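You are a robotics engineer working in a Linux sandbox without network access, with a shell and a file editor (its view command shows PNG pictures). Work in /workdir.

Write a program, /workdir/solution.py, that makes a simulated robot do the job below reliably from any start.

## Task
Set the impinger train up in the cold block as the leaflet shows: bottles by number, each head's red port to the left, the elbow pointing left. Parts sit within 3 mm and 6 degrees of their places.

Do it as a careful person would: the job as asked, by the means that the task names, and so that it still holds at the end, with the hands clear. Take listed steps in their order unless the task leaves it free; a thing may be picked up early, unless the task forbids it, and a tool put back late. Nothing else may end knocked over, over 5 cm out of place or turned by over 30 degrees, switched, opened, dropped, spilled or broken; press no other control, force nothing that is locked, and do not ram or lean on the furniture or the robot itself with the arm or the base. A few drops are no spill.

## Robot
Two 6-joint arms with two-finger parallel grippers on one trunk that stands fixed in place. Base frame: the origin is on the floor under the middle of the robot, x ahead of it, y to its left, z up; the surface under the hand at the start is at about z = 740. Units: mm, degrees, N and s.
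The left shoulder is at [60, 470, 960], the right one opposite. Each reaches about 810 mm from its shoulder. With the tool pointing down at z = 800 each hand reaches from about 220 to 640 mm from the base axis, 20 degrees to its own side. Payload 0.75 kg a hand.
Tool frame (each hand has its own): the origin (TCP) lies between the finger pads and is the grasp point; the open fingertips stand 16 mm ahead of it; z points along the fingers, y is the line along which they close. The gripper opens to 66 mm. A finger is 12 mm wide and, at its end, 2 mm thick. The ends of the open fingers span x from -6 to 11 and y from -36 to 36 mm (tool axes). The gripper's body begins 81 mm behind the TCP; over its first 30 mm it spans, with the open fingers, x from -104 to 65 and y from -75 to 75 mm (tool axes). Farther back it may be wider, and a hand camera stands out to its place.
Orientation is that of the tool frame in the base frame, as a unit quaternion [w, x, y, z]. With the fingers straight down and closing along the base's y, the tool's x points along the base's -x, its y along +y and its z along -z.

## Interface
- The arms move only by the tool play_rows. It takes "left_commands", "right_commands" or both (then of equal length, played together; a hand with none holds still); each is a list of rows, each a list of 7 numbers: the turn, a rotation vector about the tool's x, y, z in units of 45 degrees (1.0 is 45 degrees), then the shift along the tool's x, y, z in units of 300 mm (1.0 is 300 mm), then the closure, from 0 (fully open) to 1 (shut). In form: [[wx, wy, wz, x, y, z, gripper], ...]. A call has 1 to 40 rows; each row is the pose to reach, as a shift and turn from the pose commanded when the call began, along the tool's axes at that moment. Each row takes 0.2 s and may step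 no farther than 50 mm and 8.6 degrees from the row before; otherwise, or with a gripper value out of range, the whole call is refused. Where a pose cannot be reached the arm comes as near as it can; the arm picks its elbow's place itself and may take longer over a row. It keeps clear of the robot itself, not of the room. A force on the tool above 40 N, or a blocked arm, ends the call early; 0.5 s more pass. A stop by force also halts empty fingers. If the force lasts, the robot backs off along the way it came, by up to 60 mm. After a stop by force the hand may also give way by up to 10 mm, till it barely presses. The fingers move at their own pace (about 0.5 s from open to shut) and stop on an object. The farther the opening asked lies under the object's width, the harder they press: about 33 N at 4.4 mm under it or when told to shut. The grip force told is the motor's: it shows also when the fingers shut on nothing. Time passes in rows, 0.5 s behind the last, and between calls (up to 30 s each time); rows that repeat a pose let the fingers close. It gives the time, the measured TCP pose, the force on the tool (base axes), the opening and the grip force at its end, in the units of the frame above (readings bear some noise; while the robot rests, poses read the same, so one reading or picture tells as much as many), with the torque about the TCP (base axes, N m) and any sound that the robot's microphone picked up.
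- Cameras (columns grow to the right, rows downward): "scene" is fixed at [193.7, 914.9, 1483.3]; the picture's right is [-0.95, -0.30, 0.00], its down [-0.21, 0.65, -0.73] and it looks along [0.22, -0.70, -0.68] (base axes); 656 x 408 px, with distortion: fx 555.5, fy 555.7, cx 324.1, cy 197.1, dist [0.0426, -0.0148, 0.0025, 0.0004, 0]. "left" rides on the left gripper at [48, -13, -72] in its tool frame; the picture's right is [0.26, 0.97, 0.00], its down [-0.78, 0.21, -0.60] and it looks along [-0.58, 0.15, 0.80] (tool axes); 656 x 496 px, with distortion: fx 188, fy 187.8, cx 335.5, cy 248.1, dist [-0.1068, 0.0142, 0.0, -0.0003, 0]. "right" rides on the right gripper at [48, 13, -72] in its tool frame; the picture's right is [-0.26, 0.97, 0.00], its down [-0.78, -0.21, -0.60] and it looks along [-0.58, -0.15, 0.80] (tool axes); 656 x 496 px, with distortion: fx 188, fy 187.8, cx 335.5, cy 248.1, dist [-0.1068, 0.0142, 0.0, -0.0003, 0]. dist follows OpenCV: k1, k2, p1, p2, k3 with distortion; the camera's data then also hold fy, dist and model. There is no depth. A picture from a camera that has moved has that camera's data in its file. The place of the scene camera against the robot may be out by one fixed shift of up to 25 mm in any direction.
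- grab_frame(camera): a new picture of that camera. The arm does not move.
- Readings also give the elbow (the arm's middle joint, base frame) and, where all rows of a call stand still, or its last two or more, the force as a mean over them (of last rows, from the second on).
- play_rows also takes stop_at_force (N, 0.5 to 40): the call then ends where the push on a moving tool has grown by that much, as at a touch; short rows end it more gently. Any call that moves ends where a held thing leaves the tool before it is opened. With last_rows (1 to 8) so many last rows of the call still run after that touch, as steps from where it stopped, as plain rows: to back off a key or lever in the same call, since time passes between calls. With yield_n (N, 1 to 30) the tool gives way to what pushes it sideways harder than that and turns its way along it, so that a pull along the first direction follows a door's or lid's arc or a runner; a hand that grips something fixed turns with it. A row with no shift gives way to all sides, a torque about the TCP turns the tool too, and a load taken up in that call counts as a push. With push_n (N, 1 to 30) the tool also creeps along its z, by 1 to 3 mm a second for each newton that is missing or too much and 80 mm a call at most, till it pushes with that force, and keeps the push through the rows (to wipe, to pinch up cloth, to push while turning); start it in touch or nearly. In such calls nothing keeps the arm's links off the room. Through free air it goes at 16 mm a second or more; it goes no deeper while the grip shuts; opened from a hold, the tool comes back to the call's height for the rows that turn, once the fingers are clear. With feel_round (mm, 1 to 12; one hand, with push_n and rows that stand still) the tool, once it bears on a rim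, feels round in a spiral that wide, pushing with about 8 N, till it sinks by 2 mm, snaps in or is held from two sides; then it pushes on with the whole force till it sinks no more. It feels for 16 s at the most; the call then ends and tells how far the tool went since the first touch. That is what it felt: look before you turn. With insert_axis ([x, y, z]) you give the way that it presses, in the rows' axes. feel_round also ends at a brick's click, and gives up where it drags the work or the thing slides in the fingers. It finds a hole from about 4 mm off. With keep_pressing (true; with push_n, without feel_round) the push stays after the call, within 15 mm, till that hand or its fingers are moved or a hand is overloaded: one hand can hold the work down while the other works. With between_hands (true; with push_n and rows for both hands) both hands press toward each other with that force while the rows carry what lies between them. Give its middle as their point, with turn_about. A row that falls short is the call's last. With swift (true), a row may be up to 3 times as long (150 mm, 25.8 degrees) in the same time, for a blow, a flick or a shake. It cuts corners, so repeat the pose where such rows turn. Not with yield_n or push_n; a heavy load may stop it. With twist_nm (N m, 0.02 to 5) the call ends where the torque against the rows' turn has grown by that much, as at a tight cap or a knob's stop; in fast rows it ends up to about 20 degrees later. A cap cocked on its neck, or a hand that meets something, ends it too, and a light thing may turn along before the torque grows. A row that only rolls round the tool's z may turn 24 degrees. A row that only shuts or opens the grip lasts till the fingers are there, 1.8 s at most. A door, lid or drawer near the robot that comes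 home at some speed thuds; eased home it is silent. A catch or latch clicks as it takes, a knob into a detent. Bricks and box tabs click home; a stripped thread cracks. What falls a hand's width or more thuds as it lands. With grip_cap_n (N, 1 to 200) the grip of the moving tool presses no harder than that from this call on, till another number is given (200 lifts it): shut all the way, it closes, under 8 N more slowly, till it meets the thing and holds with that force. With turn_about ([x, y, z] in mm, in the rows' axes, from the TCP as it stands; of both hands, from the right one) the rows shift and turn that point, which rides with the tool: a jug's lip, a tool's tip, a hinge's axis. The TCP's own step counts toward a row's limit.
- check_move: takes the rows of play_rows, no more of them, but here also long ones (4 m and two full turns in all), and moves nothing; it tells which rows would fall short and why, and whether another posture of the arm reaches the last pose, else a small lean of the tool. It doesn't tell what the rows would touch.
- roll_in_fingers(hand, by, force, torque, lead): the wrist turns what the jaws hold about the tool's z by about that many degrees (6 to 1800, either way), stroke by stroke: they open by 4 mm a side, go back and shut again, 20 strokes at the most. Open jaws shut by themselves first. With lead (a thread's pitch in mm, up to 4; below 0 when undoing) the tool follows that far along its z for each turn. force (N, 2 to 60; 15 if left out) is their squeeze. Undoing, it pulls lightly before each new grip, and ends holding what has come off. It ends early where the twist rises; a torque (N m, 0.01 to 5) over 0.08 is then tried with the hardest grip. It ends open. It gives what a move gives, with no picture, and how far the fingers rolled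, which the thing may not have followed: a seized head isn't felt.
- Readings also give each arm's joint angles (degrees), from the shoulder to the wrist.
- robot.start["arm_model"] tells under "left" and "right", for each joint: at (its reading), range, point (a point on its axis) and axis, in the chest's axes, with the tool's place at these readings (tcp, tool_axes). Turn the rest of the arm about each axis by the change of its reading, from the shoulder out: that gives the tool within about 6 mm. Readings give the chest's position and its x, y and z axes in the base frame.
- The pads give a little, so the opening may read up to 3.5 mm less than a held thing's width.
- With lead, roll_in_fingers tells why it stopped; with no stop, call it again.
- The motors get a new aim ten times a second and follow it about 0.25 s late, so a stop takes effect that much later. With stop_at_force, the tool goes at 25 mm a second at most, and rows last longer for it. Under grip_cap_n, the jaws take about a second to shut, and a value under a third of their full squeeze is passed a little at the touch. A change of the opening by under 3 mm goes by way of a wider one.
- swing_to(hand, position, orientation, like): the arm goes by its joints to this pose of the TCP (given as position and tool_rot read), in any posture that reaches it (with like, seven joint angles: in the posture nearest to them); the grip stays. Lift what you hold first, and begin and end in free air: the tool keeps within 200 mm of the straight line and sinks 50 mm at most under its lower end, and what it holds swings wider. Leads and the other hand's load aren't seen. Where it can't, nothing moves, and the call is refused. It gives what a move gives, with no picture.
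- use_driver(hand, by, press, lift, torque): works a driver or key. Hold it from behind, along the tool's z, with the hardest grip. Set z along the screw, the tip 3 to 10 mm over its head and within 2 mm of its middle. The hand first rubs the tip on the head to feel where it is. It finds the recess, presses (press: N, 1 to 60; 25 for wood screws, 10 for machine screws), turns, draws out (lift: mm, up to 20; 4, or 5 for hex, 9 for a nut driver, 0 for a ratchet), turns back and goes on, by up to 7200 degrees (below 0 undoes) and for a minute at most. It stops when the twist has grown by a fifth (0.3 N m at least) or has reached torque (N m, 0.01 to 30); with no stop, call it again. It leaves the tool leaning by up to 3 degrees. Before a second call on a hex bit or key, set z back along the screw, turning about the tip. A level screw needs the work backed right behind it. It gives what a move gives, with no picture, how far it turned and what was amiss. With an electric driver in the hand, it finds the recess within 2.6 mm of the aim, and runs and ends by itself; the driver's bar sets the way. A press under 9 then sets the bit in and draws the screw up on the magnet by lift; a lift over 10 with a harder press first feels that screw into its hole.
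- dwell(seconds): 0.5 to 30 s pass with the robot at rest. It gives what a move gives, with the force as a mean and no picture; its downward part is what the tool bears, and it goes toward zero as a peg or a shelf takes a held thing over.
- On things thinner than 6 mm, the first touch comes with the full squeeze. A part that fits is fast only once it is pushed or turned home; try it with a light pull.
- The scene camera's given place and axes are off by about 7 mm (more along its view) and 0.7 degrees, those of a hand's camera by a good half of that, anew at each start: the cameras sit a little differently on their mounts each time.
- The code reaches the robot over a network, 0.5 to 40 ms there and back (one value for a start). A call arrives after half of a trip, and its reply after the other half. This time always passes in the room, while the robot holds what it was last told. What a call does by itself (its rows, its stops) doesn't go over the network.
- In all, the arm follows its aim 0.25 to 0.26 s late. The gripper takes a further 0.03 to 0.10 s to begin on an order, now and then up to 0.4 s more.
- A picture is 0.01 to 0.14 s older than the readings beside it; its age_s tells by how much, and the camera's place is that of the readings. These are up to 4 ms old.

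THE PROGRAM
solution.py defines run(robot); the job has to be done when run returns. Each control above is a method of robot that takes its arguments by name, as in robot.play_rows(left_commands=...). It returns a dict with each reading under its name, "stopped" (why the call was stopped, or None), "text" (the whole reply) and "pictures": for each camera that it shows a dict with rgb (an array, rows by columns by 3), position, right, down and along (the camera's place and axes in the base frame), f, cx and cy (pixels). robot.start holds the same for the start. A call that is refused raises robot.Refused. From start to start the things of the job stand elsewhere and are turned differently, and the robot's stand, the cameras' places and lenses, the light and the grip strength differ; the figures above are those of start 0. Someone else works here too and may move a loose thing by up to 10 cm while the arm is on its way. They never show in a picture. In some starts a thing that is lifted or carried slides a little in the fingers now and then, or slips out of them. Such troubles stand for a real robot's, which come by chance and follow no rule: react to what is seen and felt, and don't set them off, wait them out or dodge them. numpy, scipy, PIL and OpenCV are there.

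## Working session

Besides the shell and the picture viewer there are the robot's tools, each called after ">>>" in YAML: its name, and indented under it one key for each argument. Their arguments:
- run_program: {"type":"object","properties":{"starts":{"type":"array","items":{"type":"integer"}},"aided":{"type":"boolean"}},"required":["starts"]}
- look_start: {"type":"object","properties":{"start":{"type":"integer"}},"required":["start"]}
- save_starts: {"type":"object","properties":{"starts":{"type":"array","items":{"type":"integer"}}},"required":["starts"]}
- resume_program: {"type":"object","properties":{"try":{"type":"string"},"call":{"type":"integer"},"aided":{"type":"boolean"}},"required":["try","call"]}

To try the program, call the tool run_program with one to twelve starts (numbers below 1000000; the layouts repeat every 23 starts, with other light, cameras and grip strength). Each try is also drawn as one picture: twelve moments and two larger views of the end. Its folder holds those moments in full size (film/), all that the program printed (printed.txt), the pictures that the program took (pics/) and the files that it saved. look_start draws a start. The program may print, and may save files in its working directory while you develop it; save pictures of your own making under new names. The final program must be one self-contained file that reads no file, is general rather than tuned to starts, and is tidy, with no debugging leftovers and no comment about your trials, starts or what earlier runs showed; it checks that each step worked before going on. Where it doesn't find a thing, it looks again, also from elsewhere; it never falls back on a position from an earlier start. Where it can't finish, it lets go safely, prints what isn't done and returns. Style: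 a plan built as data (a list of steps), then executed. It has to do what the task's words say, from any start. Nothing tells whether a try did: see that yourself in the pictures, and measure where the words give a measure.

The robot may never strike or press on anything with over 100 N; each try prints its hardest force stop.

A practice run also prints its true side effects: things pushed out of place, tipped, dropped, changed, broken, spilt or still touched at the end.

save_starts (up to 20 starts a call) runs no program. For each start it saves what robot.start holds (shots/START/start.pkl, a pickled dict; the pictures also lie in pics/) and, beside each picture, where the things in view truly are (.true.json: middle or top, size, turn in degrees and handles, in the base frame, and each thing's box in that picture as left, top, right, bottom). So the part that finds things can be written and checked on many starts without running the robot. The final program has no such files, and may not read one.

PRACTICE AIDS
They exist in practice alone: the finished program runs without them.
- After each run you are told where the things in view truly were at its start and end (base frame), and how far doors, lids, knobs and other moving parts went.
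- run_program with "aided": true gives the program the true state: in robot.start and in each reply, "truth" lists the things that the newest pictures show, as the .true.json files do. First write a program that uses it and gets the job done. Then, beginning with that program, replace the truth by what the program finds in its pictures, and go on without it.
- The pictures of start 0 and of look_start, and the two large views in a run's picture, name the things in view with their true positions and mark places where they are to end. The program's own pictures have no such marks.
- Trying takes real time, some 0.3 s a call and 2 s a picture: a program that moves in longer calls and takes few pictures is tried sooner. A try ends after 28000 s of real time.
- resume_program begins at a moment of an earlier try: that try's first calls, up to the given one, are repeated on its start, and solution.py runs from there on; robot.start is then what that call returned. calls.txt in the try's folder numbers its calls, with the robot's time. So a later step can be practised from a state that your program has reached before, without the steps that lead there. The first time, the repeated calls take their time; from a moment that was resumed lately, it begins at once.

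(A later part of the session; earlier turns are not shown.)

```bash
cd /workdir && cat src/s93_job.py
```

```text
# ---------------------------------------------------------------- finding and checking things

class Scout:
    """Takes the arms about, and keeps track of where things are."""

    def __init__(self, robot, plan):
        self.plan, self.belief = plan, Belief()
        self.arms = Arms(robot, self.belief)
        self.eyes, self.planner = Eyes(self.arms, self.belief), Planner(self.arms, self.belief)
        self.block, self.held, self.lost_at, self.rng = None, None, [], np.random.default_rng(0)
        self.confirmed = set()     # things that were checked from close by during this step

    def go(self, hand, goal, alone=True):
        """Takes an arm to a posture; unless they are to meet, the other arm makes way first."""
        if joint_room(goal) < -1:
            raise Trouble(f"the {hand} arm can't reach there")
        if alone:
            self.park(OTHER[hand])
        with self.planner.trying(hand, self.belief.tool(hand, goal)):
            self.arms.travel(hand, self.planner.path(hand, goal))

    def park(self, hand):
        parked = own_side(hand, *PARKED)
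        if norm(self.belief.tool(hand)[:3, 3] - parked[:3, 3]) > 60:
            self.go(hand, self.belief.posture(hand, parked), alone=False)

    def free_hands(self):
        return [hand for hand in HANDS if not self.held or hand != self.held.hand]

    def seated(self):
        return [step.thing for step in self.plan if step.thing]

    def loose(self, kinds=PARTS):
        """The parts that still lie or stand about."""
        return [t for t in self.belief.things if t.kind in kinds and not t.holder and t not in self.seated()]

    def middle(self, thing):
        return moved(self.belief.place(thing), thing.kind.shape.middle)

    def survey(self):
        """Finds the block and whatever else shows from above."""
        for sideways in self.rng.uniform(-50, 50, 3) * (bool(self.block), 1, 1):
            views, higher = [], 70 * bool(self.seated())
            for hand in self.free_hands():
                for x, y, z, *turns in SURVEY:
                    with contextlib.suppress(Trouble):
                        self.go(hand, self.belief.posture(hand, own_side(hand, x, y + sideways, z + higher, *turns)))
                        views.append(self.eyes.shoot(hand))
                self.park(hand)
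            if not self.block or self.block.doubts >= DOUBTS:
                self.find_block(views)
            if self.block in self.belief.things:
                self.eyes.review(views, self.loose() + self.eyes.of_kind(RACK) + self.eyes.of_kind(BOARD))
                self.eyes.find_all(views)
                if self.eyes.of_kind(RACK):
                    return
        if self.block not in self.belief.things:
            raise Trouble("the cold block is nowhere to be seen")

    def find_block(self, views):
        """Finds the block; if it has been moved, what sits in it has gone along."""
        old = self.block
        if old in self.belief.things:
            self.belief.remove(old)
        self.block = self.eyes.find_block(views) or old
        for thing in self.seated() if self.block is not old else ():
            thing.pose, thing.doubts = self.block.pose @ inverse(old.pose) @ thing.pose, 0
            self.belief.loosen(thing, variances(3, 2))

    def visits(self, point, count, holder=None):
        """Takes the free hands' cameras to places from which they see a point closely, and yields the hand at each.

        If a hand holds what is to be seen, it stays where it is.
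        """
        for hand, goal in self.planner.viewpoints(point, count, self.free_hands(), holder):
            try:
                self.go(hand, goal, not holder)
            except Trouble as trouble:
                print(f"left out a view: {trouble}")
            else:
                yield hand

    def places_to_search(self, kinds, everywhere):
        """Spots to look at closely, the likeliest first; None stands for the whole table from above."""
        yield from self.lost_at + [None] * bool(self.lost_at)
        yield from [seed for merit, kind, seed in sorted(self.eyes.suspects, key=lambda s: -s[0]) if merit > 0.5 and kind in kinds][:3]
        spots = [moved(rack.pose, np.array([x, 70, 20]) * np.sign(np.diag(rack.pose)[:3]))
                 for rack in self.eyes.of_kind(RACK) for x in (140, -100, 20)]
        grid = [np.array([x, y, TABLE + 35]) for x in (320, 480, 640) for y in range(-640, 700, 160)] * everywhere
        grid.sort(key=lambda spot: norm(spot - (self.lost_at or [self.middle(self.block)])[0]))
        for spot in spots + [None] * everywhere + grid:
            yield None if spot is None else spot + self.rng.uniform(-1, 1, 3) * (25, 25, 10)

    def search(self, kinds, everywhere=False):
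        """Looks for things of these kinds till none is lacking."""
        self.eyes.area = WHOLE_TABLE if self.lost_at or everywhere else WORKSPACE
        for spot in self.places_to_search(kinds, everywhere):
            if not any(map(self.eyes.lacking, kinds)) or (everywhere and self.loose(kinds)):
                break
            if spot is None:
                self.survey()
                continue
            views = [self.eyes.shoot(hand) for hand in self.visits(spot, 3)]
            if views:
                self.eyes.review(views, self.loose())
                self.eyes.find_all(views, PARTS)
        self.lost_at = []

    def lose(self, thing):
        self.lost_at.insert(0, np.r_[self.middle(thing)[:2], TABLE + 25])
        self.eyes.vacated.append((thing.kind, self.middle(thing)))
        self.belief.remove(thing)
        for step in self.plan:
            if step.thing is thing:
                step.thing, step.done = None, False

    def confirm(self, thing, enough=1):
        """Looks at a thing from close by till enough views show it. False if they show it to be gone."""
        verdicts = []
        for hand in self.visits(self.middle(thing), enough + 2, thing.holder):
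            verdicts.append(self.eyes.look(hand, [thing])[thing])
            if verdicts.count(True) >= enough:
                break
        self.confirmed.add(thing)
        there = verdicts.count(False) < max(1, 2 * verdicts.count(True))
        thing.doubts = 0 if there else thing.doubts
        return there

    def riders(self, step):
        """The steps whose parts sit on that of a step."""
        return [above for above in self.plan if above.thing and any(below is step for below, _ in above.anchors)]

    def covered(self):
        """The parts on which others sit."""
        return [step.thing for step in self.plan if self.riders(step)]

    def settle_doubts(self):
        """Checks the things that pictures failed to show, and seeks anew those that are gone."""
        for thing in [self.block, *self.loose(), *self.seated()]:
            if thing.doubts >= DOUBTS and thing not in (*self.covered(), *self.confirmed) and not self.confirm(thing):
                print(f"the {thing.kind.name} is gone from where it was")
                if thing is self.block:
                    return self.survey()
                self.lose(thing)
        if self.lost_at:
            self.search(PARTS)


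# ---------------------------------------------------------------- handling things

class Handler(Scout):
    """Picks things up, passes them on and puts them down."""

    def __init__(self, robot, plan):
        super().__init__(robot, plan)
        self.way_back = {hand: [] for hand in HANDS}       # tool poses by which a hand gets into free air
        self.rack_home = None                              # where the rack stood, once it has been slid away

    def withdraw(self, hand):
        while self.way_back[hand]:
            self.arms.line(hand, self.way_back[hand][0], step=12)
            del self.way_back[hand][0]

    def back_off(self, hand):
        self.way_back[hand] = [self.belief.tool(hand) @ shift(z=-STAND_OFF)]
        self.withdraw(hand)

    def gripping(self, leg):
        return max(leg.grasp.hold.width - 6, EMPTY) < self.arms.width[leg.hand] < leg.grasp.hold.width + 3

    def doubt(self, thing, problem):
        """Breaks off for a closer look at a thing, unless it has just had one or others hide it."""
        if thing not in (*self.confirmed, *self.covered()):
            thing.doubts = DOUBTS
            raise Trouble(f"the {thing.kind.name} {problem}")

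    def approach(self, leg, alone=True, short=0):
        """Comes at a thing along the fingers, looking twice on the way."""
        hand, thing = leg.hand, leg.thing
        planned, seen = self.belief.place(thing), False

        def tool(back):
            return self.belief.place(thing) @ leg.reach @ shift(z=-back)

        self.go(hand, self.belief.posture(hand, tool(STAND_OFF)), alone)
        self.arms.open_to(hand, leg.grasp.opening)
        self.way_back[hand] = [tool(STAND_OFF)]
        for back in (25, short):
            verdict = self.eyes.look(hand, [thing])[thing]
            seen = seen or verdict
            if verdict is False or not (seen or back > short or thing.holder):
                self.doubt(thing, "is not to be seen where it was")
            distance, angle = difference(thing.kind, self.belief.place(thing), planned, thing.kind.shape.middle)
            if distance > 10 or angle > 12:
                raise Trouble(f"the {thing.kind.name} has moved")
            with self.planner.trying(hand, tool(0)):
                self.arms.line(hand, tool(back))
                self.arms.trim(hand, tool(back), np.zeros(3), (1.3, 2), 2.0, 4)

    def take(self, leg, alone=True):
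        """Grips a thing."""
        hand, thing = leg.hand, leg.thing
        self.approach(leg, alone)
        with self.planner.trying(hand, self.belief.tool(hand)):
            self.arms.shut(hand, leg.grasp.hold.width)
            if not self.gripping(leg):
                self.arms.open_to(hand, leg.grasp.opening)
                self.unsettle(thing, 4, 8)
                self.doubt(thing, "has escaped the fingers")

    def unsettle(self, thing, mm, degrees):
        """Notes that a thing may have moved by about that much."""
        self.belief.loosen(thing, slack(thing, mm, degrees))
        self.confirmed.discard(thing)

    def sweep(self, leg):
        """Rolls a pack that lies flat onto its long edge, or drags it to where that can be done."""
        hand, thing = leg.hand, leg.thing
        self.approach(leg, short=3)
        tools = thing.pose @ leg.reach @ leg.sweep[[*range(len(leg.sweep)), -1, -1]]
        with self.planner.trying(hand, tools[0]):
            self.arms.bear_along(hand, tools[:1], [13])
            self.arms.open_to(hand, leg.grasp.hold.width - 4)
            thing.pose, thing.doubts = tools[-1] @ inverse(leg.reach), DOUBTS
            thing.pose = thing.pose if lies_flat(thing) else stood(thing.pose)
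            self.unsettle(thing, 6, 6)
            try:
                self.arms.bear_along(hand, tools[1:], [6] * len(tools) if lies_flat(thing) else np.minimum(np.linspace(27, 2, len(tools) - 1), 13))
            finally:
                self.arms.play(hand, [self.belief.reading[hand] - SAG])
                self.arms.open_to(hand, OPENING)
                self.way_back[hand] = list(shift(z=12) @ self.belief.tool(hand) @ shifts(np.outer((0, -STAND_OFF), Z)))
            self.withdraw(hand)
            if not self.confirm(thing, 2):
                self.lose(thing)
                raise Trouble(f"the {thing.kind.name} has not gone along with the fingers")

    def slide(self, leg):
        """Slides the rack along. The fingers only cage it on the way, so that it stays flat on the table."""
        hand, rack = leg.hand, leg.thing
        self.confirmed.add(rack)
        self.take(leg)
        self.rack_home = rack.pose if self.rack_home is None else self.rack_home
        start, goal = self.belief.tool(hand), rack.pose @ leg.reach @ leg.sweep[-1]
        pushed = self.planner.run_into(rack, goal @ inverse(leg.reach))
        with self.planner.trying(hand, start):
            try:
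                self.arms.open_to(hand, self.arms.width[hand] + 6)
                self.arms.line(hand, goal, step=6)
                self.arms.shut(hand, WEB.width)
                came_along = self.gripping(leg)
            finally:
                tool = self.belief.tool(hand)
                rack.pose = shift(*(tool - start)[:2, 3]) @ rack.pose @ spin(2, -twist_in(tool, start))
                self.unsettle(rack, 3, 6)
                for thing in set(pushed) & set(self.loose()):
                    self.unsettle(thing, 6, 15)
                    thing.doubts = DOUBTS
                self.arms.open_to(hand, OPENING)
                self.way_back[hand] = [tool @ shift(z=-STAND_OFF)]
            self.withdraw(hand)
            if not came_along:
                self.belief.remove(rack)
                self.survey()
                raise Trouble("the rack has not gone along with the fingers")
        self.confirm(rack, 2)

    def hold(self, leg):
        """Notes that a thing now goes with a hand, whose fingers have squared and centred it."""
        thing, point = leg.thing, np.array(leg.grasp.hold.point, float)
        self.belief.hand_to(thing, leg.hand)
        skew = squaring([leg.grasp.hold], thing.pose[None, 1, :3])[0]
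        thing.pose = thing.pose @ shift(*point) @ pose_of(np.r_[0, 0, 0, -skew]) @ shift(*-point)
        thing.pose = shift(y=-moved(thing.pose, point)[1]) @ thing.pose
        self.belief.loosen(thing, about(thing.pose, point, 1 + norm(skew) / 10, 3 + norm(skew) / 3))
        self.held, self.way_back[leg.hand], thing.doubts = leg, [], 0
        self.confirmed.discard(thing)

    def check_hold(self, watched=()):
        """Looks at the held thing, and at what else is watched, and notes how it sits in the fingers."""
        leg = self.held
        verdicts = self.eyes.look(leg.hand, watched)
        if not self.gripping(leg):
            raise Trouble(f"the {leg.thing.kind.name} has slipped")
        if verdicts[leg.thing] is False:
            self.doubt(leg.thing, "doesn't sit in the fingers as it did")
        leg.grasp = Grasp(inverse(leg.thing.pose), leg.grasp.hold)
        return verdicts

    def pick_up(self, leg):
        if leg.sweep is not None:
            return self.slide(leg) if leg.thing.kind is RACK else self.sweep(leg)
        self.take(leg)
        self.hold(leg)
        for step in self.plan:
            if step.thing is leg.thing:
                step.thing, step.done = None, False
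        self.way_back[leg.hand] = list(shifts(leg.way_out) @ self.belief.tool(leg.hand))
        self.withdraw(leg.hand)
        self.check_hold()

    def hand_over(self, leg):
        giver, before = self.held, self.held.grasp.pose
        self.go(giver.hand, self.belief.posture(giver.hand, leg.offer))
        self.check_hold()
        if not alike(giver.grasp.pose, before):
            raise Trouble(f"the {leg.thing.kind.name} has slid in the fingers")
        self.take(leg, alone=False)
< truncated lines 311-390 >
...    """Lines a part up over its place and lets it sink past the rim, which lies that far above home."""
        focus = thing.pose[:3, 3]

        def height():
            return -self.arms.miss(hand, home, focus)[2]

        drift = self.arms.sinking(hand, focus)[0]
        if self.arms.trim(hand, shift(*(rim * Z - HOVER * drift)) @ home, focus, (0.6, 3.5), 1.2, 10, 0.9) > 2:
            self.arms.command[hand] = None
            raise Trouble(f"the {thing.kind.name} can't be lined up")
        self.arms.sink(hand, focus, height() - rim + 7)
        if height() > rim - 3 and may_feel:
            self.arms.feel(hand, 10, 4)
        if height() > rim - 3 or norm(self.arms.miss(hand, home, focus)[:2]) > 7:
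            raise Trouble(f"the {thing.kind.name} didn't go in")
        self.arms.line(hand, shift(z=-2) @ home, step=5)

    def straighten(self, thing, turn):
        """Turns a part about the vertical where it sits."""
        room = self.planner.room([thing])
        picks = [(cost + 3 * leg.grasp.hold.flaw + 4 * (thing.pose @ leg.reach)[2, 2], leg)
                 for hand in HANDS for leg, cost, _ in self.planner.picks(thing, hand, room)]
        if not picks:
            raise Trouble(f"found no way to turn the {thing.kind.name}")
        leg = min(picks, key=lambda pick: pick[0])[1]
        try:
            self.take(leg)
            self.arms.roll(leg.hand, turn)
            thing.pose = thing.pose @ spin(2, turn)
        finally:
            self.jostled(self.seated())
            self.arms.open_to(leg.hand, leg.grasp.opening)
        self.withdraw(leg.hand)

    def get_clear(self, hand):
        """Brings a hand into free air; if it is stuck, it lets go and tries other ways."""
        for _ in range(2):
            with contextlib.suppress(Trouble):
                return self.withdraw(hand)
        tool = self.belief.tool(hand)
        self.planner.failures.append((hand, tool))
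        with contextlib.suppress(Trouble):
            if self.held and self.held.hand == hand:
                self.held.thing.doubts = DOUBTS
                return self.let_go(self.held.grasp.opening, 4, 10)
            return self.back_off(hand)
        self.way_back[hand] = []
        self.arms.line(hand, shift(z=STAND_OFF) @ tool)

    def recover(self):
        """Gets the hands clear and finds out what has become of the held thing."""
        for hand in HANDS:
            self.get_clear(hand)
        if not self.held:
            return
        leg, thing = self.held, self.held.thing
        self.arms.shut(leg.hand, 0)
        if self.arms.width[leg.hand] < EMPTY:
            self.held = None
            self.lose(thing)
        elif thing.doubts or not self.gripping(leg) or not self.eyes.look(leg.hand)[thing]:
            self.go(leg.hand, self.belief.posture(leg.hand, own_side(leg.hand, *SHOWING)))
            self.belief.loosen(thing, about(thing.pose, np.array(leg.grasp.hold.point), 4, 12))
            if self.confirm(thing, 2):
                point = moved(inverse(thing.pose), np.array([PAD_X, 0, 6.0]))
                changed = Hold(point, Z, self.arms.width[leg.hand] + 1, flaw=9)
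                leg.grasp = Grasp(inverse(thing.pose), leg.grasp.hold if self.gripping(leg) else changed)
            else:
                self.put_down()


# ---------------------------------------------------------------- carrying out the plan

class Job(Handler):
    """Carries out the steps of a plan, and looks after each one."""
    ATTEMPTS, ROUNDS = 12, 4
    HARD, WORTH_IT = 5.0, 2.5      # the cost from which a pick is hard, and the gain for which a thing is put aside
    SLIDING = 5.0                  # the cost of sliding the rack away and back

    def in_the_way(self, rack, goal):
        """What must go before the rack slides to a pose; the parts that it leaves behind may be brushed."""
        way = (goal - rack.pose)[:3, 3]
        return [thing for thing in self.planner.run_into(rack, goal)
                if thing not in self.loose() or (self.middle(thing) - rack.pose[:3, 3]) @ way > 0]

    def past_rack(self, things, seat):
        """The cost of a way for one of the things if the rack is slid toward the robot first."""
        for rack in self.eyes.of_kind(RACK):
            goal, middles = pulled(rack), np.array([self.middle(thing) for thing in things])
            blocking = self.in_the_way(rack, goal)
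            if RACK.shape.distance(moved(inverse(rack.pose), middles)).min() < 120 and set(blocking) <= set(self.loose()) - set(things):
                with self.planner.supposing([rack, *blocking], [(RACK.shape, goal)]):
                    return self.SLIDING + self.planner.route(things, seat)[0]
        return np.inf

    def rack_leg(self, rack, goal):
        """The leg that slides the rack to a pose; what lies in its way is put aside first."""
        for thing in set(self.in_the_way(rack, goal)) & set(self.loose()):
            legs = self.make_room([thing], None)
            if not legs:
                raise Trouble(f"the {thing.kind.name} can't be taken out of the rack's way")
            self.pick_up(legs[0])
            with self.planner.supposing((), [(RACK.shape, goal)]):
                self.put_down()
        return self.planner.slide(rack, goal)

    def rack_astray(self):
        """The rack, if it has been slid away and isn't back."""
        return [rack for rack in self.eyes.of_kind(RACK) if self.rack_home is not None and norm((rack.pose - self.rack_home)[:3, 3]) > 20]

    def restore_rack(self):
        for rack in self.rack_astray():
            self.put_down()
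            self.settle_doubts()
            self.slide(self.rack_leg(rack, self.rack_home))
        if self.rack_astray():
            raise Trouble("the rack is not back in its place")

    def make_room(self, things, seat):
        """The legs of a way for one of the things; what makes it hard is put aside first."""
        for _ in range(3):
            cost, legs = self.planner.route(things, seat)
            if cost < self.HARD + (0 if seat is None else 3 * HANDOVER_COST):
                break
            if seat is not None and self.past_rack(things, seat) + self.WORTH_IT < cost:
                return [self.rack_leg(rack, pulled(rack)) for rack in self.eyes.of_kind(RACK)]
            places, gains = [self.middle(t) for t in things] + ([] if seat is None else [seat[:3, 3]]), []
            for other in self.loose() + (self.seated() if np.isinf(cost) else []):
                if other not in (*things, *self.covered()) and norm(self.middle(other) - np.array(places), axis=1).min() < 170:
                    with self.planner.supposing([other]):
                        gain = min(cost, 60) - self.planner.route(things, seat)[0] - 5 * (other.pose[2, 3] > TABLE + 40)
                    price, way = self.planner.route([other], None) if gain > self.WORTH_IT else (np.inf, [])
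                    gains.append((gain - price - 10 * (other in self.seated()), way))
            gain, way = max(gains, key=lambda g: g[0], default=(0, []))
            if gain < self.WORTH_IT:
                break
            self.pick_up(way[0])
            self.put_down()
        else:
            legs = self.planner.route(things, seat)[1]
        return legs

    def hemmed_in(self, thing):
        """Whether the parts that are set in before a thing will make it much harder to get at."""
        if norm(self.middle(thing) - self.middle(self.block)) > 300:
            return False
        before = self.plan[:max(i for i, step in enumerate(self.plan) if step.kind is thing.kind)]
        others = [other for other in self.loose() if other is not thing]
        with self.planner.supposing(others):
            with self.planner.supposing((), [(step.kind.shape, nominal_seat(step, self.block)) for step in before]):
                later = self.planner.route([thing], None)[0]
                later = min(later, self.past_rack([thing], None)) if later > self.SLIDING else later
            return later > self.HARD and later > self.planner.route([thing], None)[0] + self.WORTH_IT

    def clear_the_way(self):
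        """Puts aside the parts that the train would hem in."""
        for thing in self.loose():
            if thing in self.belief.things and self.hemmed_in(thing):
                for leg in self.make_room([thing], None):
                    self.pick_up(leg)
                    self.put_down()

    def heed_sockets(self):
        """Notes how the heads whose ports are hidden are turned, from the two sockets that sit on each."""
        for step in self.plan:
            if step.thing and len(self.riders(step)) == 2:
                ends = [moved(inverse(step.thing.pose) @ above.thing.pose, np.outer(above.kind.sockets, X)) for above in self.riders(step)]
                red, blue = sorted((min(points, key=norm) for points in ends), key=lambda point: point[0])
                step.thing.pose = step.thing.pose @ spin(2, np.degrees(np.arctan2(*(blue - red)[1::-1])))

    def faults(self, step):
        """Whether a step's part is out of its place, and by how much it is to be turned there."""
        self.heed_sockets()
        seat, turns = seat_of(step, self.block), len(step.kind.turns)
        twist = (twist_in(step.thing.pose, seat) + 180 / turns) % (360 / turns) - 180 / turns
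        distance = min(norm((step.thing.pose - place)[:3, 3]) for place in (seat, nominal_seat(step, self.block)))
        astray = distance > 2.7 or angle_between(step.thing.pose[:3, 2], Z) > 6 or (turns == 2 and abs(twist) > 5)
        twisted = turns == 1 and abs(twist) > 4.2 and len(self.riders(step)) != 1
        return astray and not self.riders(step), -twist * twisted

    def accept(self, step, seen):
        """Checks a part that is in its place, from close by if it seems amiss, and notes the step as done."""
        thing, step.done = step.thing, False
        if not seen or any(self.faults(step)):
            self.belief.loosen(thing, variances(1, 2))
            if not self.confirm(thing, 3) and thing not in self.covered():
                self.lose(thing)
                raise Trouble(f"the {step.kind.name} is not in its place")
            if any(self.faults(step)):
                raise Trouble(f"the {step.kind.name} doesn't sit right")
        step.done, self.confirmed, self.planner.failures = True, set(), []

    def do(self, step):
        """Brings a part to its place, planning anew each time that it has changed hands."""
        if self.held and self.held.thing.kind is not step.kind:
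            self.put_down()
        self.settle_doubts()
        if step is not self.undone()[0]:
            return None
        if step.thing and not self.faults(step)[0]:
            if self.faults(step)[1]:
                self.straighten(step.thing, self.faults(step)[1])
            return self.accept(step, False)
        if not self.held:
            if not step.thing and not self.loose([step.kind]):
                self.search([step.kind], everywhere=True)
            things = [step.thing] if step.thing else self.loose([step.kind])
            if not things:
                raise Trouble(f"no {step.kind.name} is to be seen")
            for thing in () if step.thing else things:
                if difference(step.kind, thing.pose, seat_of(step, self.block))[0] < 8:
                    step.thing = thing
                    return self.accept(step, False)
            legs = self.make_room(things, seat_of(step, self.block))
            if not legs:
                for thing in things:
                    if not self.confirm(thing, 2):
                        self.lose(thing)
                raise Trouble(f"found no way to bring the {step.kind.name} to its place")
            self.pick_up(legs[0])
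            if not self.held:
                return None
        for _ in range(5):
            legs = self.planner.route([self.held.thing], seat_of(step, self.block), self.held)[1]
            if len(legs) == 1:
                return self.accept(step, self.set_in(step))
            if not legs:
                break
            self.hand_over(legs[1])
        self.put_down()
        raise Trouble(f"found no good grasp on the {step.kind.name}")

    def persist(self, title, action):
        """Does something, and tries it anew after each trouble."""
        for count in range(self.ATTEMPTS):
            try:
                if count:
                    self.recover()
                return action()
            except Exception as trouble:
                print(f"{title}: {trouble}")
        raise Trouble(f"gave up on this: {title}")

    def prepare(self):
        self.put_down()
        if not self.block:
            for hand in sorted(HANDS, key=lambda h: -SIDE[h] * self.belief.tool(h)[1, 3]):
                self.arms.swing(hand, posture(hand, own_side(hand, *PARKED)))
            self.survey()
            self.search(PARTS)
        self.settle_doubts()
        self.clear_the_way()

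    def inspect(self):
        """Looks the whole train over from close by; a part that is amiss counts as not done."""
        self.jostled(self.seated())
        seen = set()
        for x in (-80, 80):
            for hand in self.visits(moved(self.block.pose, np.array([x, WELLS[0][1], 125])), 2):
                seen |= {thing for thing, verdict in self.eyes.look(hand).items() if verdict}
        self.settle_doubts()
        for step in reversed(self.plan):
            try:
                if step.thing:
                    self.accept(step, step.thing in seen or step.thing in self.covered())
            except Trouble as trouble:
                print(f"{step.title}: {trouble}")

    def undone(self):
        return [step for step in self.plan if not step.done]

    def run(self):
        self.persist("get ready", self.prepare)
        for _ in range(self.ROUNDS):
            for _ in range(2 * len(self.plan)):
                for step in self.undone()[:1]:
                    self.persist(step.title, functools.partial(self.do, step))
                    if step.kind not in [later.kind for later in self.undone()]:
                        self.persist("slide the rack back", self.restore_rack)
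            self.persist("look the train over", self.inspect)
            if not self.undone():
                break

    def leave(self):
        """Lays down whatever is still held, and takes both hands out of the way."""
        for _ in range(3):
            with contextlib.suppress(Trouble):
                self.recover()
                self.put_down()
                self.restore_rack()
                break
        for hand in HANDS:
            with contextlib.suppress(Trouble):
                self.park(hand)


def run(robot):
    job = Job(robot, build_plan())
    try:
        job.run()
    except Trouble as trouble:
        print(trouble)
    finally:
        job.leave()
        print("\n".join(f"not done: {step.title}" for step in job.undone()) or "the train is set up")
```

```bash
cd /workdir && sed -n 305,395p src/s93_job.py
```

```text
        giver, before = self.held, self.held.grasp.pose
        self.go(giver.hand, self.belief.posture(giver.hand, leg.offer))
        self.check_hold()
        if not alike(giver.grasp.pose, before):
            raise Trouble(f"the {leg.thing.kind.name} has slid in the fingers")
        self.take(leg, alone=False)
        self.hold(leg)
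        self.arms.open_to(giver.hand, giver.grasp.opening)
        self.back_off(giver.hand)
        self.check_hold()

    def let_go(self, opening, mm=1.5, degrees=2.5):
        """Opens the fingers and backs off; the thing may settle by about mm and degrees."""
        hand, thing = self.held.hand, self.held.thing
        self.arms.open_to(hand, opening)
        self.held = None
        self.belief.hand_to(thing, None)
        self.unsettle(thing, mm, degrees)
        self.back_off(hand)

    def put_down(self):
        """Lays the held thing, if there is one, on a free spot of the table."""
        if not self.held:
            return
        hand, thing = self.held.hand, self.held.thing
        tool, opening = self.planner.resting_place(self.held)
        self.go(hand, self.belief.posture(hand, shift(z=60) @ tool))
        self.way_back[hand] = [shift(z=60) @ tool]
        self.arms.line(hand, tool)
        self.arms.trim(hand, tool, thing.pose[:3, 3], (5, 2), 2, 3)
        self.let_go(opening, 4, 10)
        if not self.eyes.look(hand, [thing])[thing]:
            thing.doubts = DOUBTS

    def set_in(self, step):
        """Takes the held part down its way in and lets go; on later tries it is pressed a little."""
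        hand, thing, kind = self.held.hand, self.held.thing, step.kind
        below = [(anchor.thing if anchor else self.block) for anchor, _ in step.anchors]
        _, (drop, lean), turn, opening = self.planner.placing(
            hand, self.held.grasp, kind, seat_of(step, self.block), self.planner.room())

        def part(x, z):
            return seat_of(step, self.block) @ shift(x, 0, z) @ spin(0, lean) @ spin(2, turn)

        def tool(x, z):
            return part(x, z) @ inverse(thing.pose)

        self.go(hand, self.belief.posture(hand, tool(*kind.way_in[0])))
        for station in kind.way_in:
            before = thing.pose
            if station is not kind.way_in[0]:
                self.arms.line(hand, tool(*station))
                self.arms.trim(hand, tool(*station), thing.pose[:3, 3], (1.5, 3.5), 1.5, 3)
            self.way_back[hand].insert(0, tool(*station))
            verdicts = self.check_hold(below)
            for base in below:
                if verdicts[base] is False:
                    self.doubt(base, "is not to be seen where it was")
            if not alike(inverse(thing.pose), inverse(before)):
                raise Trouble(f"the {kind.name} has slid in the fingers")
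        step.tries += 1
        home, rim = part(0, drop), kind.way_in[-1][1] - HOVER - drop
        with self.planner.trying(hand, tool(0, drop)):
            try:
                self.sink_in(hand, thing, tool(0, drop), rim, below == [self.block] or step.tries > 2)
            finally:
                self.jostled(below)
            self.arms.press(hand, 4 * (step.tries > 2 and not drop), thing.pose[:3, 3])
            self.check_hold(below)
            angle = difference(kind, self.belief.place(thing), home)[1]
            if (self.belief.place(thing) - home)[2, 3] > max(rim - 3, 6) or angle > 25:
                raise Trouble(f"the {kind.name} has caught on the rim")
        step.thing = thing
        self.let_go(opening, 1.5, 2.5 + angle / 2)
        if drop:
            thing.pose = seat_of(step, self.block) @ spin(2, turn)
        return self.eyes.look(hand, [thing])[thing]

    def jostled(self, things):
        """Notes that seated parts may have been shifted and turned a little."""
        for thing in things:
            if thing is not self.block:
                self.belief.loosen(thing, variances((0.3, 0.3, 0.05), (0.2, 0.2, 2)))

    def sink_in(self, hand, thing, home, rim, may_feel):
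        """Lines a part up over its place and lets it sink past the rim, which lies that far above home."""
        focus = thing.pose[:3, 3]

        def height():
            return -self.arms.miss(hand, home, focus)[2]
```

```bash
cd /workdir && cat src/s8_eyes.py src/s7_search.py
```

```text
# ---------------------------------------------------------------- looking

SLIDING, NUDGING = variances(0.25, 0.5), variances(0.04, 0.02)     # how far things may go between two looks
DOUBTS = 2                     # after so many pictures that fail to show a thing it is checked


def slack(thing, mm, degrees):
    """Covariance of a thing that may have moved by about that much. What rests on the table stays on it."""
    shape = thing.kind.shape
    if not thing.kind.holds:
        return about(thing.pose, shape.middle, (mm, mm, 0.1), (0.05, 0.05, degrees / 2))
    resting = not thing.holder and over_table(shape, thing.pose[None])[0] < 6
    return about(thing.pose, shape.middle, (mm, mm, min(mm, 1.5) if resting else mm), degrees)


class Eyes:
    """Takes pictures with the hand cameras and keeps the belief in line with them."""

    def __init__(self, arms, belief):
        self.arms, self.belief = arms, belief
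        self.suspects = []         # (merit, kind, place) of what might be there but wasn't made out
        self.area = WORKSPACE      # where parts are sought
        self.vacated = []          # (kind, place) of things that turned out not to be there
        self.grey = dict.fromkeys(HANDS, np.full(3, 120.0, np.float32))

    def bodies(self, without=None):
        return [(t.kind.shape, self.belief.place(t)) for t in self.belief.things if t is not without]

    def of_kind(self, kind):
        return [thing for thing in self.belief.things if thing.kind is kind]

    def shoot(self, hand):
        view = View(self.arms.picture(hand), self.belief.camera(hand))
        view.hand, view.opening, view.grey = hand, self.arms.width[hand], self.grey[hand]
        view.readings = dict(self.belief.reading)
        view.balance()
        self.grey[hand] = view.grey
        self._aim(view)
        return view

    def _aim(self, view):
        """Gives a view the camera's and the hands' places as now believed."""
        other = OTHER[view.hand]
        view.pose = self.belief.camera(view.hand)
        view.robot_parts = [(finger_looks(view.opening), self.belief.tool(view.hand))] + self.arms.bodies(other)

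    def _revisit(self, views, visit):
        """Goes through earlier views as if the arms stood where they were taken."""
        now = dict(self.belief.reading)
        for view in views:
            for hand in HANDS:
                self.belief.arm_moved(hand, view.readings[hand])
            self._aim(view)
            visit(view)
        for hand in HANDS:
            self.belief.arm_moved(hand, now[hand])

    def see_fingers(self, view):
        """Finds how the camera sits on its hand from where it sees the fingertips."""
        fingers = Thing(Kind("fingers", finger_looks(view.opening), (), ()), np.eye(4))
        fingers.holder, view.robot_parts = view.hand, []
        spread = self.belief.spread(fingers, view.hand)
        fit = fit_shape([view], fingers.kind.shape, self.belief.place(fingers), spread + variances(0.3, 0.1), [])
        if fit and fit.support > 0.8:
            self.belief.see(fingers, view.hand, fit, variances(0.8, 1.0))
        self._aim(view)

    def fit(self, view, thing, spread):
        """The thing's outline fitted near where it is believed to be, or None if it is out of sight."""
        shape, pose = thing.kind.shape, self.belief.place(thing)
        reach = norm(moved(pose, shape.middle) - view.eye)
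        if reach > 260 + 2 * shape.size or not view.project(moved(pose, marks(shape)[0]))[1].any():
            return None
        others = self.bodies(thing)
        if np.trace(spread[:3, :3]) ** 0.5 + np.trace(spread[3:, 3:]) ** 0.5 * RAD * shape.size < reach / 25:
            return fit_shape([view], shape, pose, spread, others)
        best = None
        for seed, scale in enumerate((1, 2, 4)):
            start = climb([view], shape, pose, scale * spread, 5 + seed, 120, seed)[1]
            fit = fit_shape([view], shape, start, spread / 4, others)
            if fit and over_table(shape, fit.pose[None])[0] < -18:
                fit.support = 0
            best = fit if best is None or (fit and fit.support > best.support) else best
            if best is None or best.support > 0.8:
                break
        return best

    def locate(self, view, thing, astray):
        """Fits a thing where it is believed to be or, failing that, up to astray (mm, degrees) from there."""
        spread = 1.5 * self.belief.spread(thing, view.hand) + about(thing.pose, thing.kind.shape.middle, 0.3, 0.2)
        fit = self.fit(view, thing, spread)
        if astray and fit and fit.support < 0.88:
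            wide = slack(thing, *astray)
            other = self.fit(view, thing, spread + wide)
            if other and other.support > max(0.7, fit.support + 0.1) and other.count > max(fit.count, 0 if thing.holder else 35):
                self.belief.loosen(thing, wide)
                return other
        return fit

    def track(self, view, thing, astray=None):
        """Takes in what a view shows of a thing. True if it is there, False if not, None if the view doesn't tell."""
        fit = self.locate(view, thing, astray)
        if fit is None or fit.expected < 25 or abs(fit.support - 0.53) < 0.12:
            return None
        if fit.support > 0.53:
            self._take_in(view, thing, fit)
        thing.doubts = 0 if fit.support > 0.53 else thing.doubts + 1
        return thing.doubts == 0

    def look(self, hand, watched=()):
        """Takes a picture and tracks all that it shows, the watched things with more care. Returns the verdicts."""
        view, verdicts = self.shoot(hand), {}
        for thing in sorted(self.belief.things, key=lambda t: (t.holder != hand, -t.kind.shape.size)):
            self.belief.loosen(thing, SLIDING if thing.holder else NUDGING)
            verdicts[thing] = self.track(view, thing, (5, 10) if thing.holder or thing in watched else None)
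        return verdicts

    def review(self, views, things):
        """Tracks things through earlier views, and forgets those that the views show to be gone."""
        verdicts = {thing: [] for thing in things}
        self._revisit(views, lambda view: [verdicts[thing].append(self.track(view, thing)) for thing in things])
        for thing, found in verdicts.items():
            if True in found:
                thing.doubts = 0
            elif found.count(False) >= DOUBTS:
                self.belief.remove(thing)

    def _take_in(self, view, thing, fit):
        shape = thing.kind.shape
        sight = np.r_[shape.middle - moved(inverse(fit.pose), view.eye), 0, 0, 0]
        floor = about(fit.pose, shape.middle, 0.1 + norm(sight) / 1200, (6 + norm(sight) / 20) / shape.size)
        self.belief.see(thing, view.hand, fit, floor + np.outer(sight, sight) * 0.006 ** 2)
        self._aim(view)

    def borne_out(self, views, kind, pose):
        """Whether single views show a thing near a pose, each allowing for its own errors."""
        thing, fits = Thing(kind, pose), []
        spread = slack(thing, 2.5, 3)
        self._revisit(views, lambda view: fits.append(self.fit(view, thing, spread + self.belief.spread(thing, view.hand))))
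        return sum((fit.support > 0.8 and fit.expected > 40) + (fit.support > 0.95 and fit.expected > 120) for fit in fits if fit) >= 2

    def find(self, views, kind):
        """Adds the things of a kind that the belief lacks and that the views show beyond the known ones."""
        known, found, things = self.bodies(), [], []
        for colour in kind.keys:
            for seed in seeds(views, kind, colour, self.area):
                clear = clearest(views, seed, 4, colour)
                taken = any(kind.shape.distance(moved(inverse(f.pose), seed[None])) < 8 for _, f in found if f.support > 0.7)
                result = identify(clear, kind, colour, seed, known) if clear and not taken else None
                suspicious = seed[0] > BACKDROP_X + 30 or any(other is kind and norm(place - seed) < 45 for other, place in self.vacated)
                support = result[1].support * (result[1].expected > 40) if result else 0
                if support > (0.66 if suspicious else 0.55) or (support > 0.35 and self.borne_out(clear, kind, result[1].pose)):
                    found.append(result)
                elif result:
                    self.suspects.append((result[0], kind, seed))
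            if sum(fit.support > 0.7 for _, fit in found) >= self.lacking(kind):
                break
        for _, fit in sorted(found, key=lambda f: -f[0]):
            points = moved(fit.pose, marks(kind.shape)[0])
            gaps = [(shape, shape.distance(moved(inverse(pose), points))) for shape, pose in self.bodies()]
            inside = any((gap < (1 if shape is kind.shape else -2)).mean() > 0.15 for shape, gap in gaps)
            floating = min([over_table(kind.shape, fit.pose[None])[0], *(gap.min() for _, gap in gaps)]) > 14
            if self.lacking(kind) and not inside and not floating:
                things.append(Thing(kind, fit.pose))
                self.belief.add(things[-1], about(fit.pose, kind.shape.middle, 3, min(6, 200 / kind.shape.size)))
        return things

    def lacking(self, kind):
        return kind.count - len(self.of_kind(kind))

    def find_block(self, views):
        """Finds the block roughly in all views, then calibrates the arms on it view by view."""
        belief = self.belief
        self._revisit([v for hand in HANDS for v in [v for v in views if v.hand == hand][:3]], self.see_fingers)
        self._revisit(views, lambda view: None)
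        rough = [found for seed in seeds(views, BLOCK, BLUE)
                 for found in rough_poses(clearest(views, seed, 8) or views, BLOCK, BLUE, seed, 1, (0.1, 0.1, 10))]
        loose, fits = variances((25, 25, 0.2), (0.03, 0.03, 6)), []
        for _, pose, _ in sorted(rough, key=lambda c: -c[0])[:4]:
            block = Thing(BLOCK, self._flat(pose))
            for view in clearest(views, pose[:3, 3], 3):
                self._revisit([view], lambda v: fits.append((self.fit(v, block, loose + belief.spread(block, v.hand)), v)))
        fits = [(fit, view) for fit, view in fits if fit and fit.support > 0.85 and fit.count > 100]
        if not fits:
            return None
        fit, first = max(fits, key=lambda f: f[0].count * f[0].support ** 4)
        block = Thing(BLOCK, self._flat(fit.pose))
        belief.add(block, loose)
        self._revisit([first], lambda view: self._take_in(view, block, fit))
        ranked = sorted((view for view in views if view is not first), key=lambda view: -shown(view, BLOCK.shape, block.pose))
        self._revisit(ranked, lambda view: self.track(view, block))
        block.doubts = 0
        return block

    @staticmethod
    def _flat(pose):
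        return shift(*pose[:2, 3], TABLE) @ spin(2, np.degrees(np.arctan2(pose[1, 0], pose[0, 0])))

    def find_all(self, views, wanted=(RACK, BOARD, *PARTS)):
        """Looks for all that the belief lacks; the larger things calibrate the arms for the smaller."""
        self.suspects = []
        for group in ([RACK], [ICE_PACK, *BOTTLES], [BOARD], [*BOTTLES, DRYER, ELBOW, BRIDGE], [HEAD]):
            kinds, things, rest = [kind for kind in group if kind in wanted and self.lacking(kind)], [], []
            if kinds:
                self._revisit(views, lambda view: rest.append(view.without(self.bodies())))
            for kind in kinds:
                things += self.find(rest, kind) if kind.holds else self.find_plate(views, kind)
            if things:
                self._revisit(views, lambda view: [self.track(view, thing) for thing in things])

    def find_plate(self, views, kind):
        pose = plate_pose(views, kind)
        if pose is None or not self.borne_out(clearest(views, pose[:3, 3], 5), kind, pose):
            return []
        thing = Thing(kind, pose)
        self.belief.add(thing, variances((4, 4, 0.6), (0.1, 0.1, 1.5)))
        return [thing]


# ---------------------------------------------------------------- finding things in pictures

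def _merits():
    """What it says for a pose if a surface of one colour (row) shows as another (column)."""
    merit = np.full((len(COLOURS), len(COLOURS)), -0.4)
    merit[:, GREY], merit[:, WHITE], merit[:, BLACK] = -1, -0.7, 0
    np.fill_diagonal(merit, 1)
    merit[WHITE, GREY], merit[ORANGE, YELLOW], merit[YELLOW, ORANGE] = -0.6, 0.3, 0.3
    merit[PALE] = merit[WHITE]
    return merit


MERIT = _merits()
WORKSPACE, WHOLE_TABLE = ((245, 820), (-570, 650)), ((230, 860), (-740, 800))
BACKDROP_X = 660.0             # beyond this stands the leaflet


@functools.lru_cache(maxsize=None)
def marks(shape):
    """Some points of a shape's coloured skin; each colour gets a fair say."""
    points, normals, colours = shape.skin(max(2.5, shape.size / 20))
    chosen, weights = [], []
    for colour in set(colours) - {GREY, GLASS, PLAIN}:
        own = np.flatnonzero(colours == colour)
        some = np.random.default_rng(0).permutation(own)[:int(7 * len(own) ** 0.5)]
        chosen += list(some)
        weights += [len(own) ** 0.5 / len(some) * (1 if colour >= RED else 0.2)] * len(some)
    return points[chosen], normals[chosen], colours[chosen], np.array(weights) / sum(weights)


def agreement(views, shape, poses):
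    """For each pose, how well the pictures show the shape's colours where it would have them."""
    points, normals, colours, weights = marks(shape)
    world, facing = moved(poses, points), normals @ np.swapaxes(poses[:, :3, :3], 1, 2)
    score = np.zeros(len(poses))
    for view in views:
        uv, inside = view.project(world)
        column, row = np.moveaxis(np.where(inside[..., None], uv + 0.5, 0).astype(int), -1, 0)
        area = np.maximum((facing * unit(view.eye - world)).sum(-1), 0)
        score += (area * inside * MERIT[colours, view.labels[row, column]]) @ weights
    return 4 * score / len(views)


def climb(views, shape, pose, spread, rounds=4, draws=70, seed=0):
    """Random search from a pose for better agreement. Returns the agreement and the pose."""
    rng, root = np.random.default_rng(seed), np.linalg.cholesky(spread)
    centre = np.zeros(6)
    for scale in 0.6 ** np.arange(rounds):
        twists = centre + scale * rng.normal(size=(draws, 6)) @ root.T * np.linspace(0, 1.3, draws)[:, None] ** 0.5
        scores = agreement(views, shape, pose @ poses_of(twists)) - 0.005 * (np.linalg.solve(root, twists.T) ** 2).sum(0)
        best = np.argsort(-scores)[:4]
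        centre = twists[best].mean(0)
    return scores[best[0]], pose @ pose_of(centre)


def about(pose, point, mm, degrees):
    """Covariance in a pose's axes of errors that are given in base axes about one of its points."""
    carry = adjoint(inverse(pose) @ shift(*moved(pose, point)))
    return carry @ variances(mm, degrees) @ carry.T


def tally(views, colour, heights, area):
    """On a grid over the table: the points, how many views show the colour there, and their share."""
    xs, ys = (np.arange(*span, 5.0) for span in area)
    grid = np.stack(np.meshgrid(xs, ys, TABLE + np.array(heights), indexing="ij"), -1)
    votes, voters = np.zeros((2, *grid.shape[:3]), np.float32)
    for view in views:
        mask = cv2.dilate((view.labels == colour).astype(np.uint8), np.ones((3, 3), np.uint8)) > 0
        near = np.nonzero(norm(grid - view.eye, axis=-1) < 540)
        uv, inside = view.project(grid[near])
        column, row = np.where(inside[:, None], uv + 0.5, 0).astype(int).T
        votes[near] += inside & mask[row, column]
        voters[near] += inside & (mask | (view.labels != BLACK))[row, column]
    return grid, votes, votes / (voters + 0.7)


def seeds(views, kind, colour, area=WORKSPACE):
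    """Places where several views agree on one of a kind's colours."""
    points, _, colours = kind.shape.skin(4.0)
    blur = points[colours == colour].std(0).max() / 8 + 0.7
    grid, votes, share = tally(views, colour, kind.heights, area)
    weight = np.where(votes >= min(2, len(views)), share ** 3, 0)
    flat = cv2.GaussianBlur(weight.max(2), (0, 0), blur)
    peaks = np.argwhere((flat >= cv2.dilate(flat, np.ones((5, 5), np.uint8))) & (flat > 0.004))
    found = []
    for i, j in sorted(peaks, key=lambda p: -flat[tuple(p)]):
        levels = weight[max(i - 2, 0):i + 3, max(j - 2, 0):j + 3].sum((0, 1)) ** 2 + 1e-9
        seed = np.r_[grid[i, j, 0, :2], grid[i, j, :, 2] @ levels / levels.sum()]
        if len(found) < 3 + 3 * kind.count and all(norm(seed - other) > 15 for other in found):
            found.append(seed)
    return found


def plate_pose(views, kind, cell=3.0):
    """Where a pale rectangular top lies: the views are laid over each other at its height and its rim is sought."""
    xs, ys = (np.arange(low - 60, high + 60, cell) for low, high in WORKSPACE)
    grid = np.stack(np.meshgrid(xs, ys, [TABLE + kind.heights[0]], indexing="ij"), -1)[:, :, 0]
    slopes, total = 0, 0.3
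    for view in views:
        uv, inside = view.project(grid)
        level = view.colours(uv).min(-1)
        slope = np.array(np.gradient(cv2.GaussianBlur(np.log(level + 0.1), (0, 0), 0.7)))
        weight = cv2.erode((inside & (level > 0.5)).astype(np.uint8), np.ones((3, 3), np.uint8))
        weight = weight / (1 + (norm(grid - view.eye, axis=-1) / 350) ** 4)
        slopes, total = slopes + weight * slope / (norm(slope, axis=0) + 0.03), total + weight
    slopes = [cv2.GaussianBlur(np.float32(slope / total), (0, 0), 0.8) for slope in slopes]
    half, best = kind.shape.high[:2], (0.2, None)
    steps = cell * np.arange(-(norm(half) // cell) - 2, norm(half) // cell + 3)
    around = np.stack(np.meshgrid(steps, steps, indexing="ij"), -1)
    for yaw in range(0, 180, 2):
        plate = np.clip(0.5 - (np.abs(around @ spin(2, yaw)[:2, :2]) - half).max(-1) / cell, 0, 1)
        score = sum(cv2.filter2D(slope, -1, np.float32(rim), borderType=cv2.BORDER_CONSTANT)
                    for slope, rim in zip(slopes, np.gradient(plate))) * cell / (4 * half.sum())
        i, j = np.unravel_index(score.argmax(), score.shape)
        if score[i, j] > best[0]:
            best = score[i, j], shift(xs[i], ys[j], TABLE) @ spin(2, yaw)
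    return best[1]


def clearest(views, point, count, colour=None):
    """The views that show a point nearest and unhidden, above all those that have the colour there."""
    around = np.array(list(itertools.product((-5, 0, 5), repeat=3)))

    def distance(view):
        uv, inside = view.project(point + np.vstack([around, 3 * around]))
        column, row = (uv[inside] + 0.5).astype(int).T
        clear = (~view.dark[row, column]).sum() / len(uv) * (1 if colour in view.labels[row, column] else 0.7)
        return norm(point - view.eye) / (clear ** 2 + 0.01)
    ranked = sorted((distance(view), i) for i, view in enumerate(views))
    return [views[i] for far, i in ranked[:count] if far < 1800]


def shown(view, shape, pose):
    """How much a view shows of a shape: its visible share over its distance squared."""
    uv, inside = view.project(moved(pose, marks(shape)[0]))
    column, row = (uv[inside] + 0.5).astype(int).T
    return (~view.dark[row, column]).sum() / len(uv) * (300 / norm(moved(pose, shape.middle) - view.eye)) ** 2


def guesses(kind, colour, seed):
    """Every way that a thing may rest with that colour at the seed; and that colour's points on it."""
    points, _, colours = kind.shape.skin(4.0)
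    key = points[colours == colour].mean(0)
    poses = []
    for rest in kind.rests:
        upright_and_alike = rest[2, 2] > 0.99 and len(kind.turns) > 1
        headings = np.arange(0, kind.turns[1] if upright_and_alike else 360, 15)
        pose = spin(2, headings) @ rest
        pose[:, :2, 3] = seed[:2] - (pose[:, :3, :3] @ key)[:, :2]
        pose[:, 2, 3] = TABLE - (points @ rest[2, :3]).min()
        poses.append(pose)
        above = seed[2] - moved(pose[0], key)[2]
        if kind.holds and 5 < above < (200 if rest[2, 2] > 0.99 else BLOCK_TOP + 10):
            poses.append(shift(z=above) @ pose)
    return np.concatenate(poses), points[colours == colour]


def rough_poses(views, kind, colour, seed, height, degrees):
    """Poses near a seed that agree best with the views' colours: score, pose and spread, best first."""
    poses, patch = guesses(kind, colour, seed)
    mm, found = 4 + 0.6 * patch.std(0).max(), []
    for pose in poses[np.argsort(-agreement(views, kind.shape, poses))]:
        if len(found) < 6 and all(difference(kind, pose, other)[1] > 35 for other in found):
            found.append(pose)
    spreads = [about(pose, patch.mean(0), (mm, mm, height), degrees) for pose in found]
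    return sorted(((*climb(views, kind.shape, p, s), s) for p, s in zip(found, spreads)), key=lambda c: -c[0])


def lettering(views, pose):
    """How streaky the pictures show the band on a pack's faces in which its lettering belongs."""
    x, z, streaks = *np.meshgrid(np.arange(-34, 35, 3.0), np.arange(52, 61, 2.0)), 0
    for view in views:
        facing = unit(moved(inverse(pose), view.eye) - ICE_PACK.shape.middle)[1]
        uv, inside = view.project(moved(pose, np.stack([x, np.full_like(x, np.sign(facing) * ICE_PACK.shape.high[1]), z], -1)))
        red, _, blue = np.moveaxis(view.colours(uv), -1, 0)
        if abs(facing) > 0.3 and (inside & (blue > 0.3)).mean() > 0.6:
            streaks += np.median(np.abs(np.diff(red / (blue + 0.05)))[(inside & (blue > 0.3))[:, 1:]])
    return streaks


def identify(views, kind, colour, seed, known):
    """The best fit of a kind near a seed, with its merit, or None."""
    rough, best = rough_poses(views, kind, colour, seed, 4, (6, 6, 8)), None
    for score, pose, spread in rough[:3]:
        if score > max(0.02, 0.7 * rough[0][0]):
            score, pose = climb(views, kind.shape, pose, spread / 3, 5, 90)
            fit = fit_shape(views, kind.shape, pose, spread / 6, known)
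            if fit and 0.3 < fit.support < 0.75:
                fit = fit_shape(views, kind.shape, fit.pose, spread / 6, known)
            if fit and (best is None or fit.support + score / 2 > best[0]):
                best = fit.support + score / 2, fit
    if best and kind in BOTTLES and abs(best[1].pose[2, 2]) < 0.7:
        over = shift(z=sum(BAND)) @ spin(0, 180)
        other = fit_shape(views, kind.shape, best[1].pose @ over, about(best[1].pose @ over, Z * BAND[1], 0.5, 2), known)
        if other and other.count / other.expected > best[1].count / best[1].expected:
            best = best[0], other
    if best and kind is ICE_PACK and lettering(views, best[1].pose @ PACK_OVER) > 0.01 + 2 * lettering(views, best[1].pose):
        best[1].pose = best[1].pose @ PACK_OVER
    return best


def difference(kind, pose, other, point=0 * Z):
    """Distance at a point and angle between two poses of a thing, leaving out turns that keep it the same."""
    gap = inverse(other) @ pose
    distance = norm(moved(gap, point) - point)
    if len(kind.turns) > 2:
        return distance, angle_between(gap[:3, 2], Z)
    return distance, min(norm(twist_of(gap @ spin(2, turn))[3:]) for turn in kind.turns)
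```

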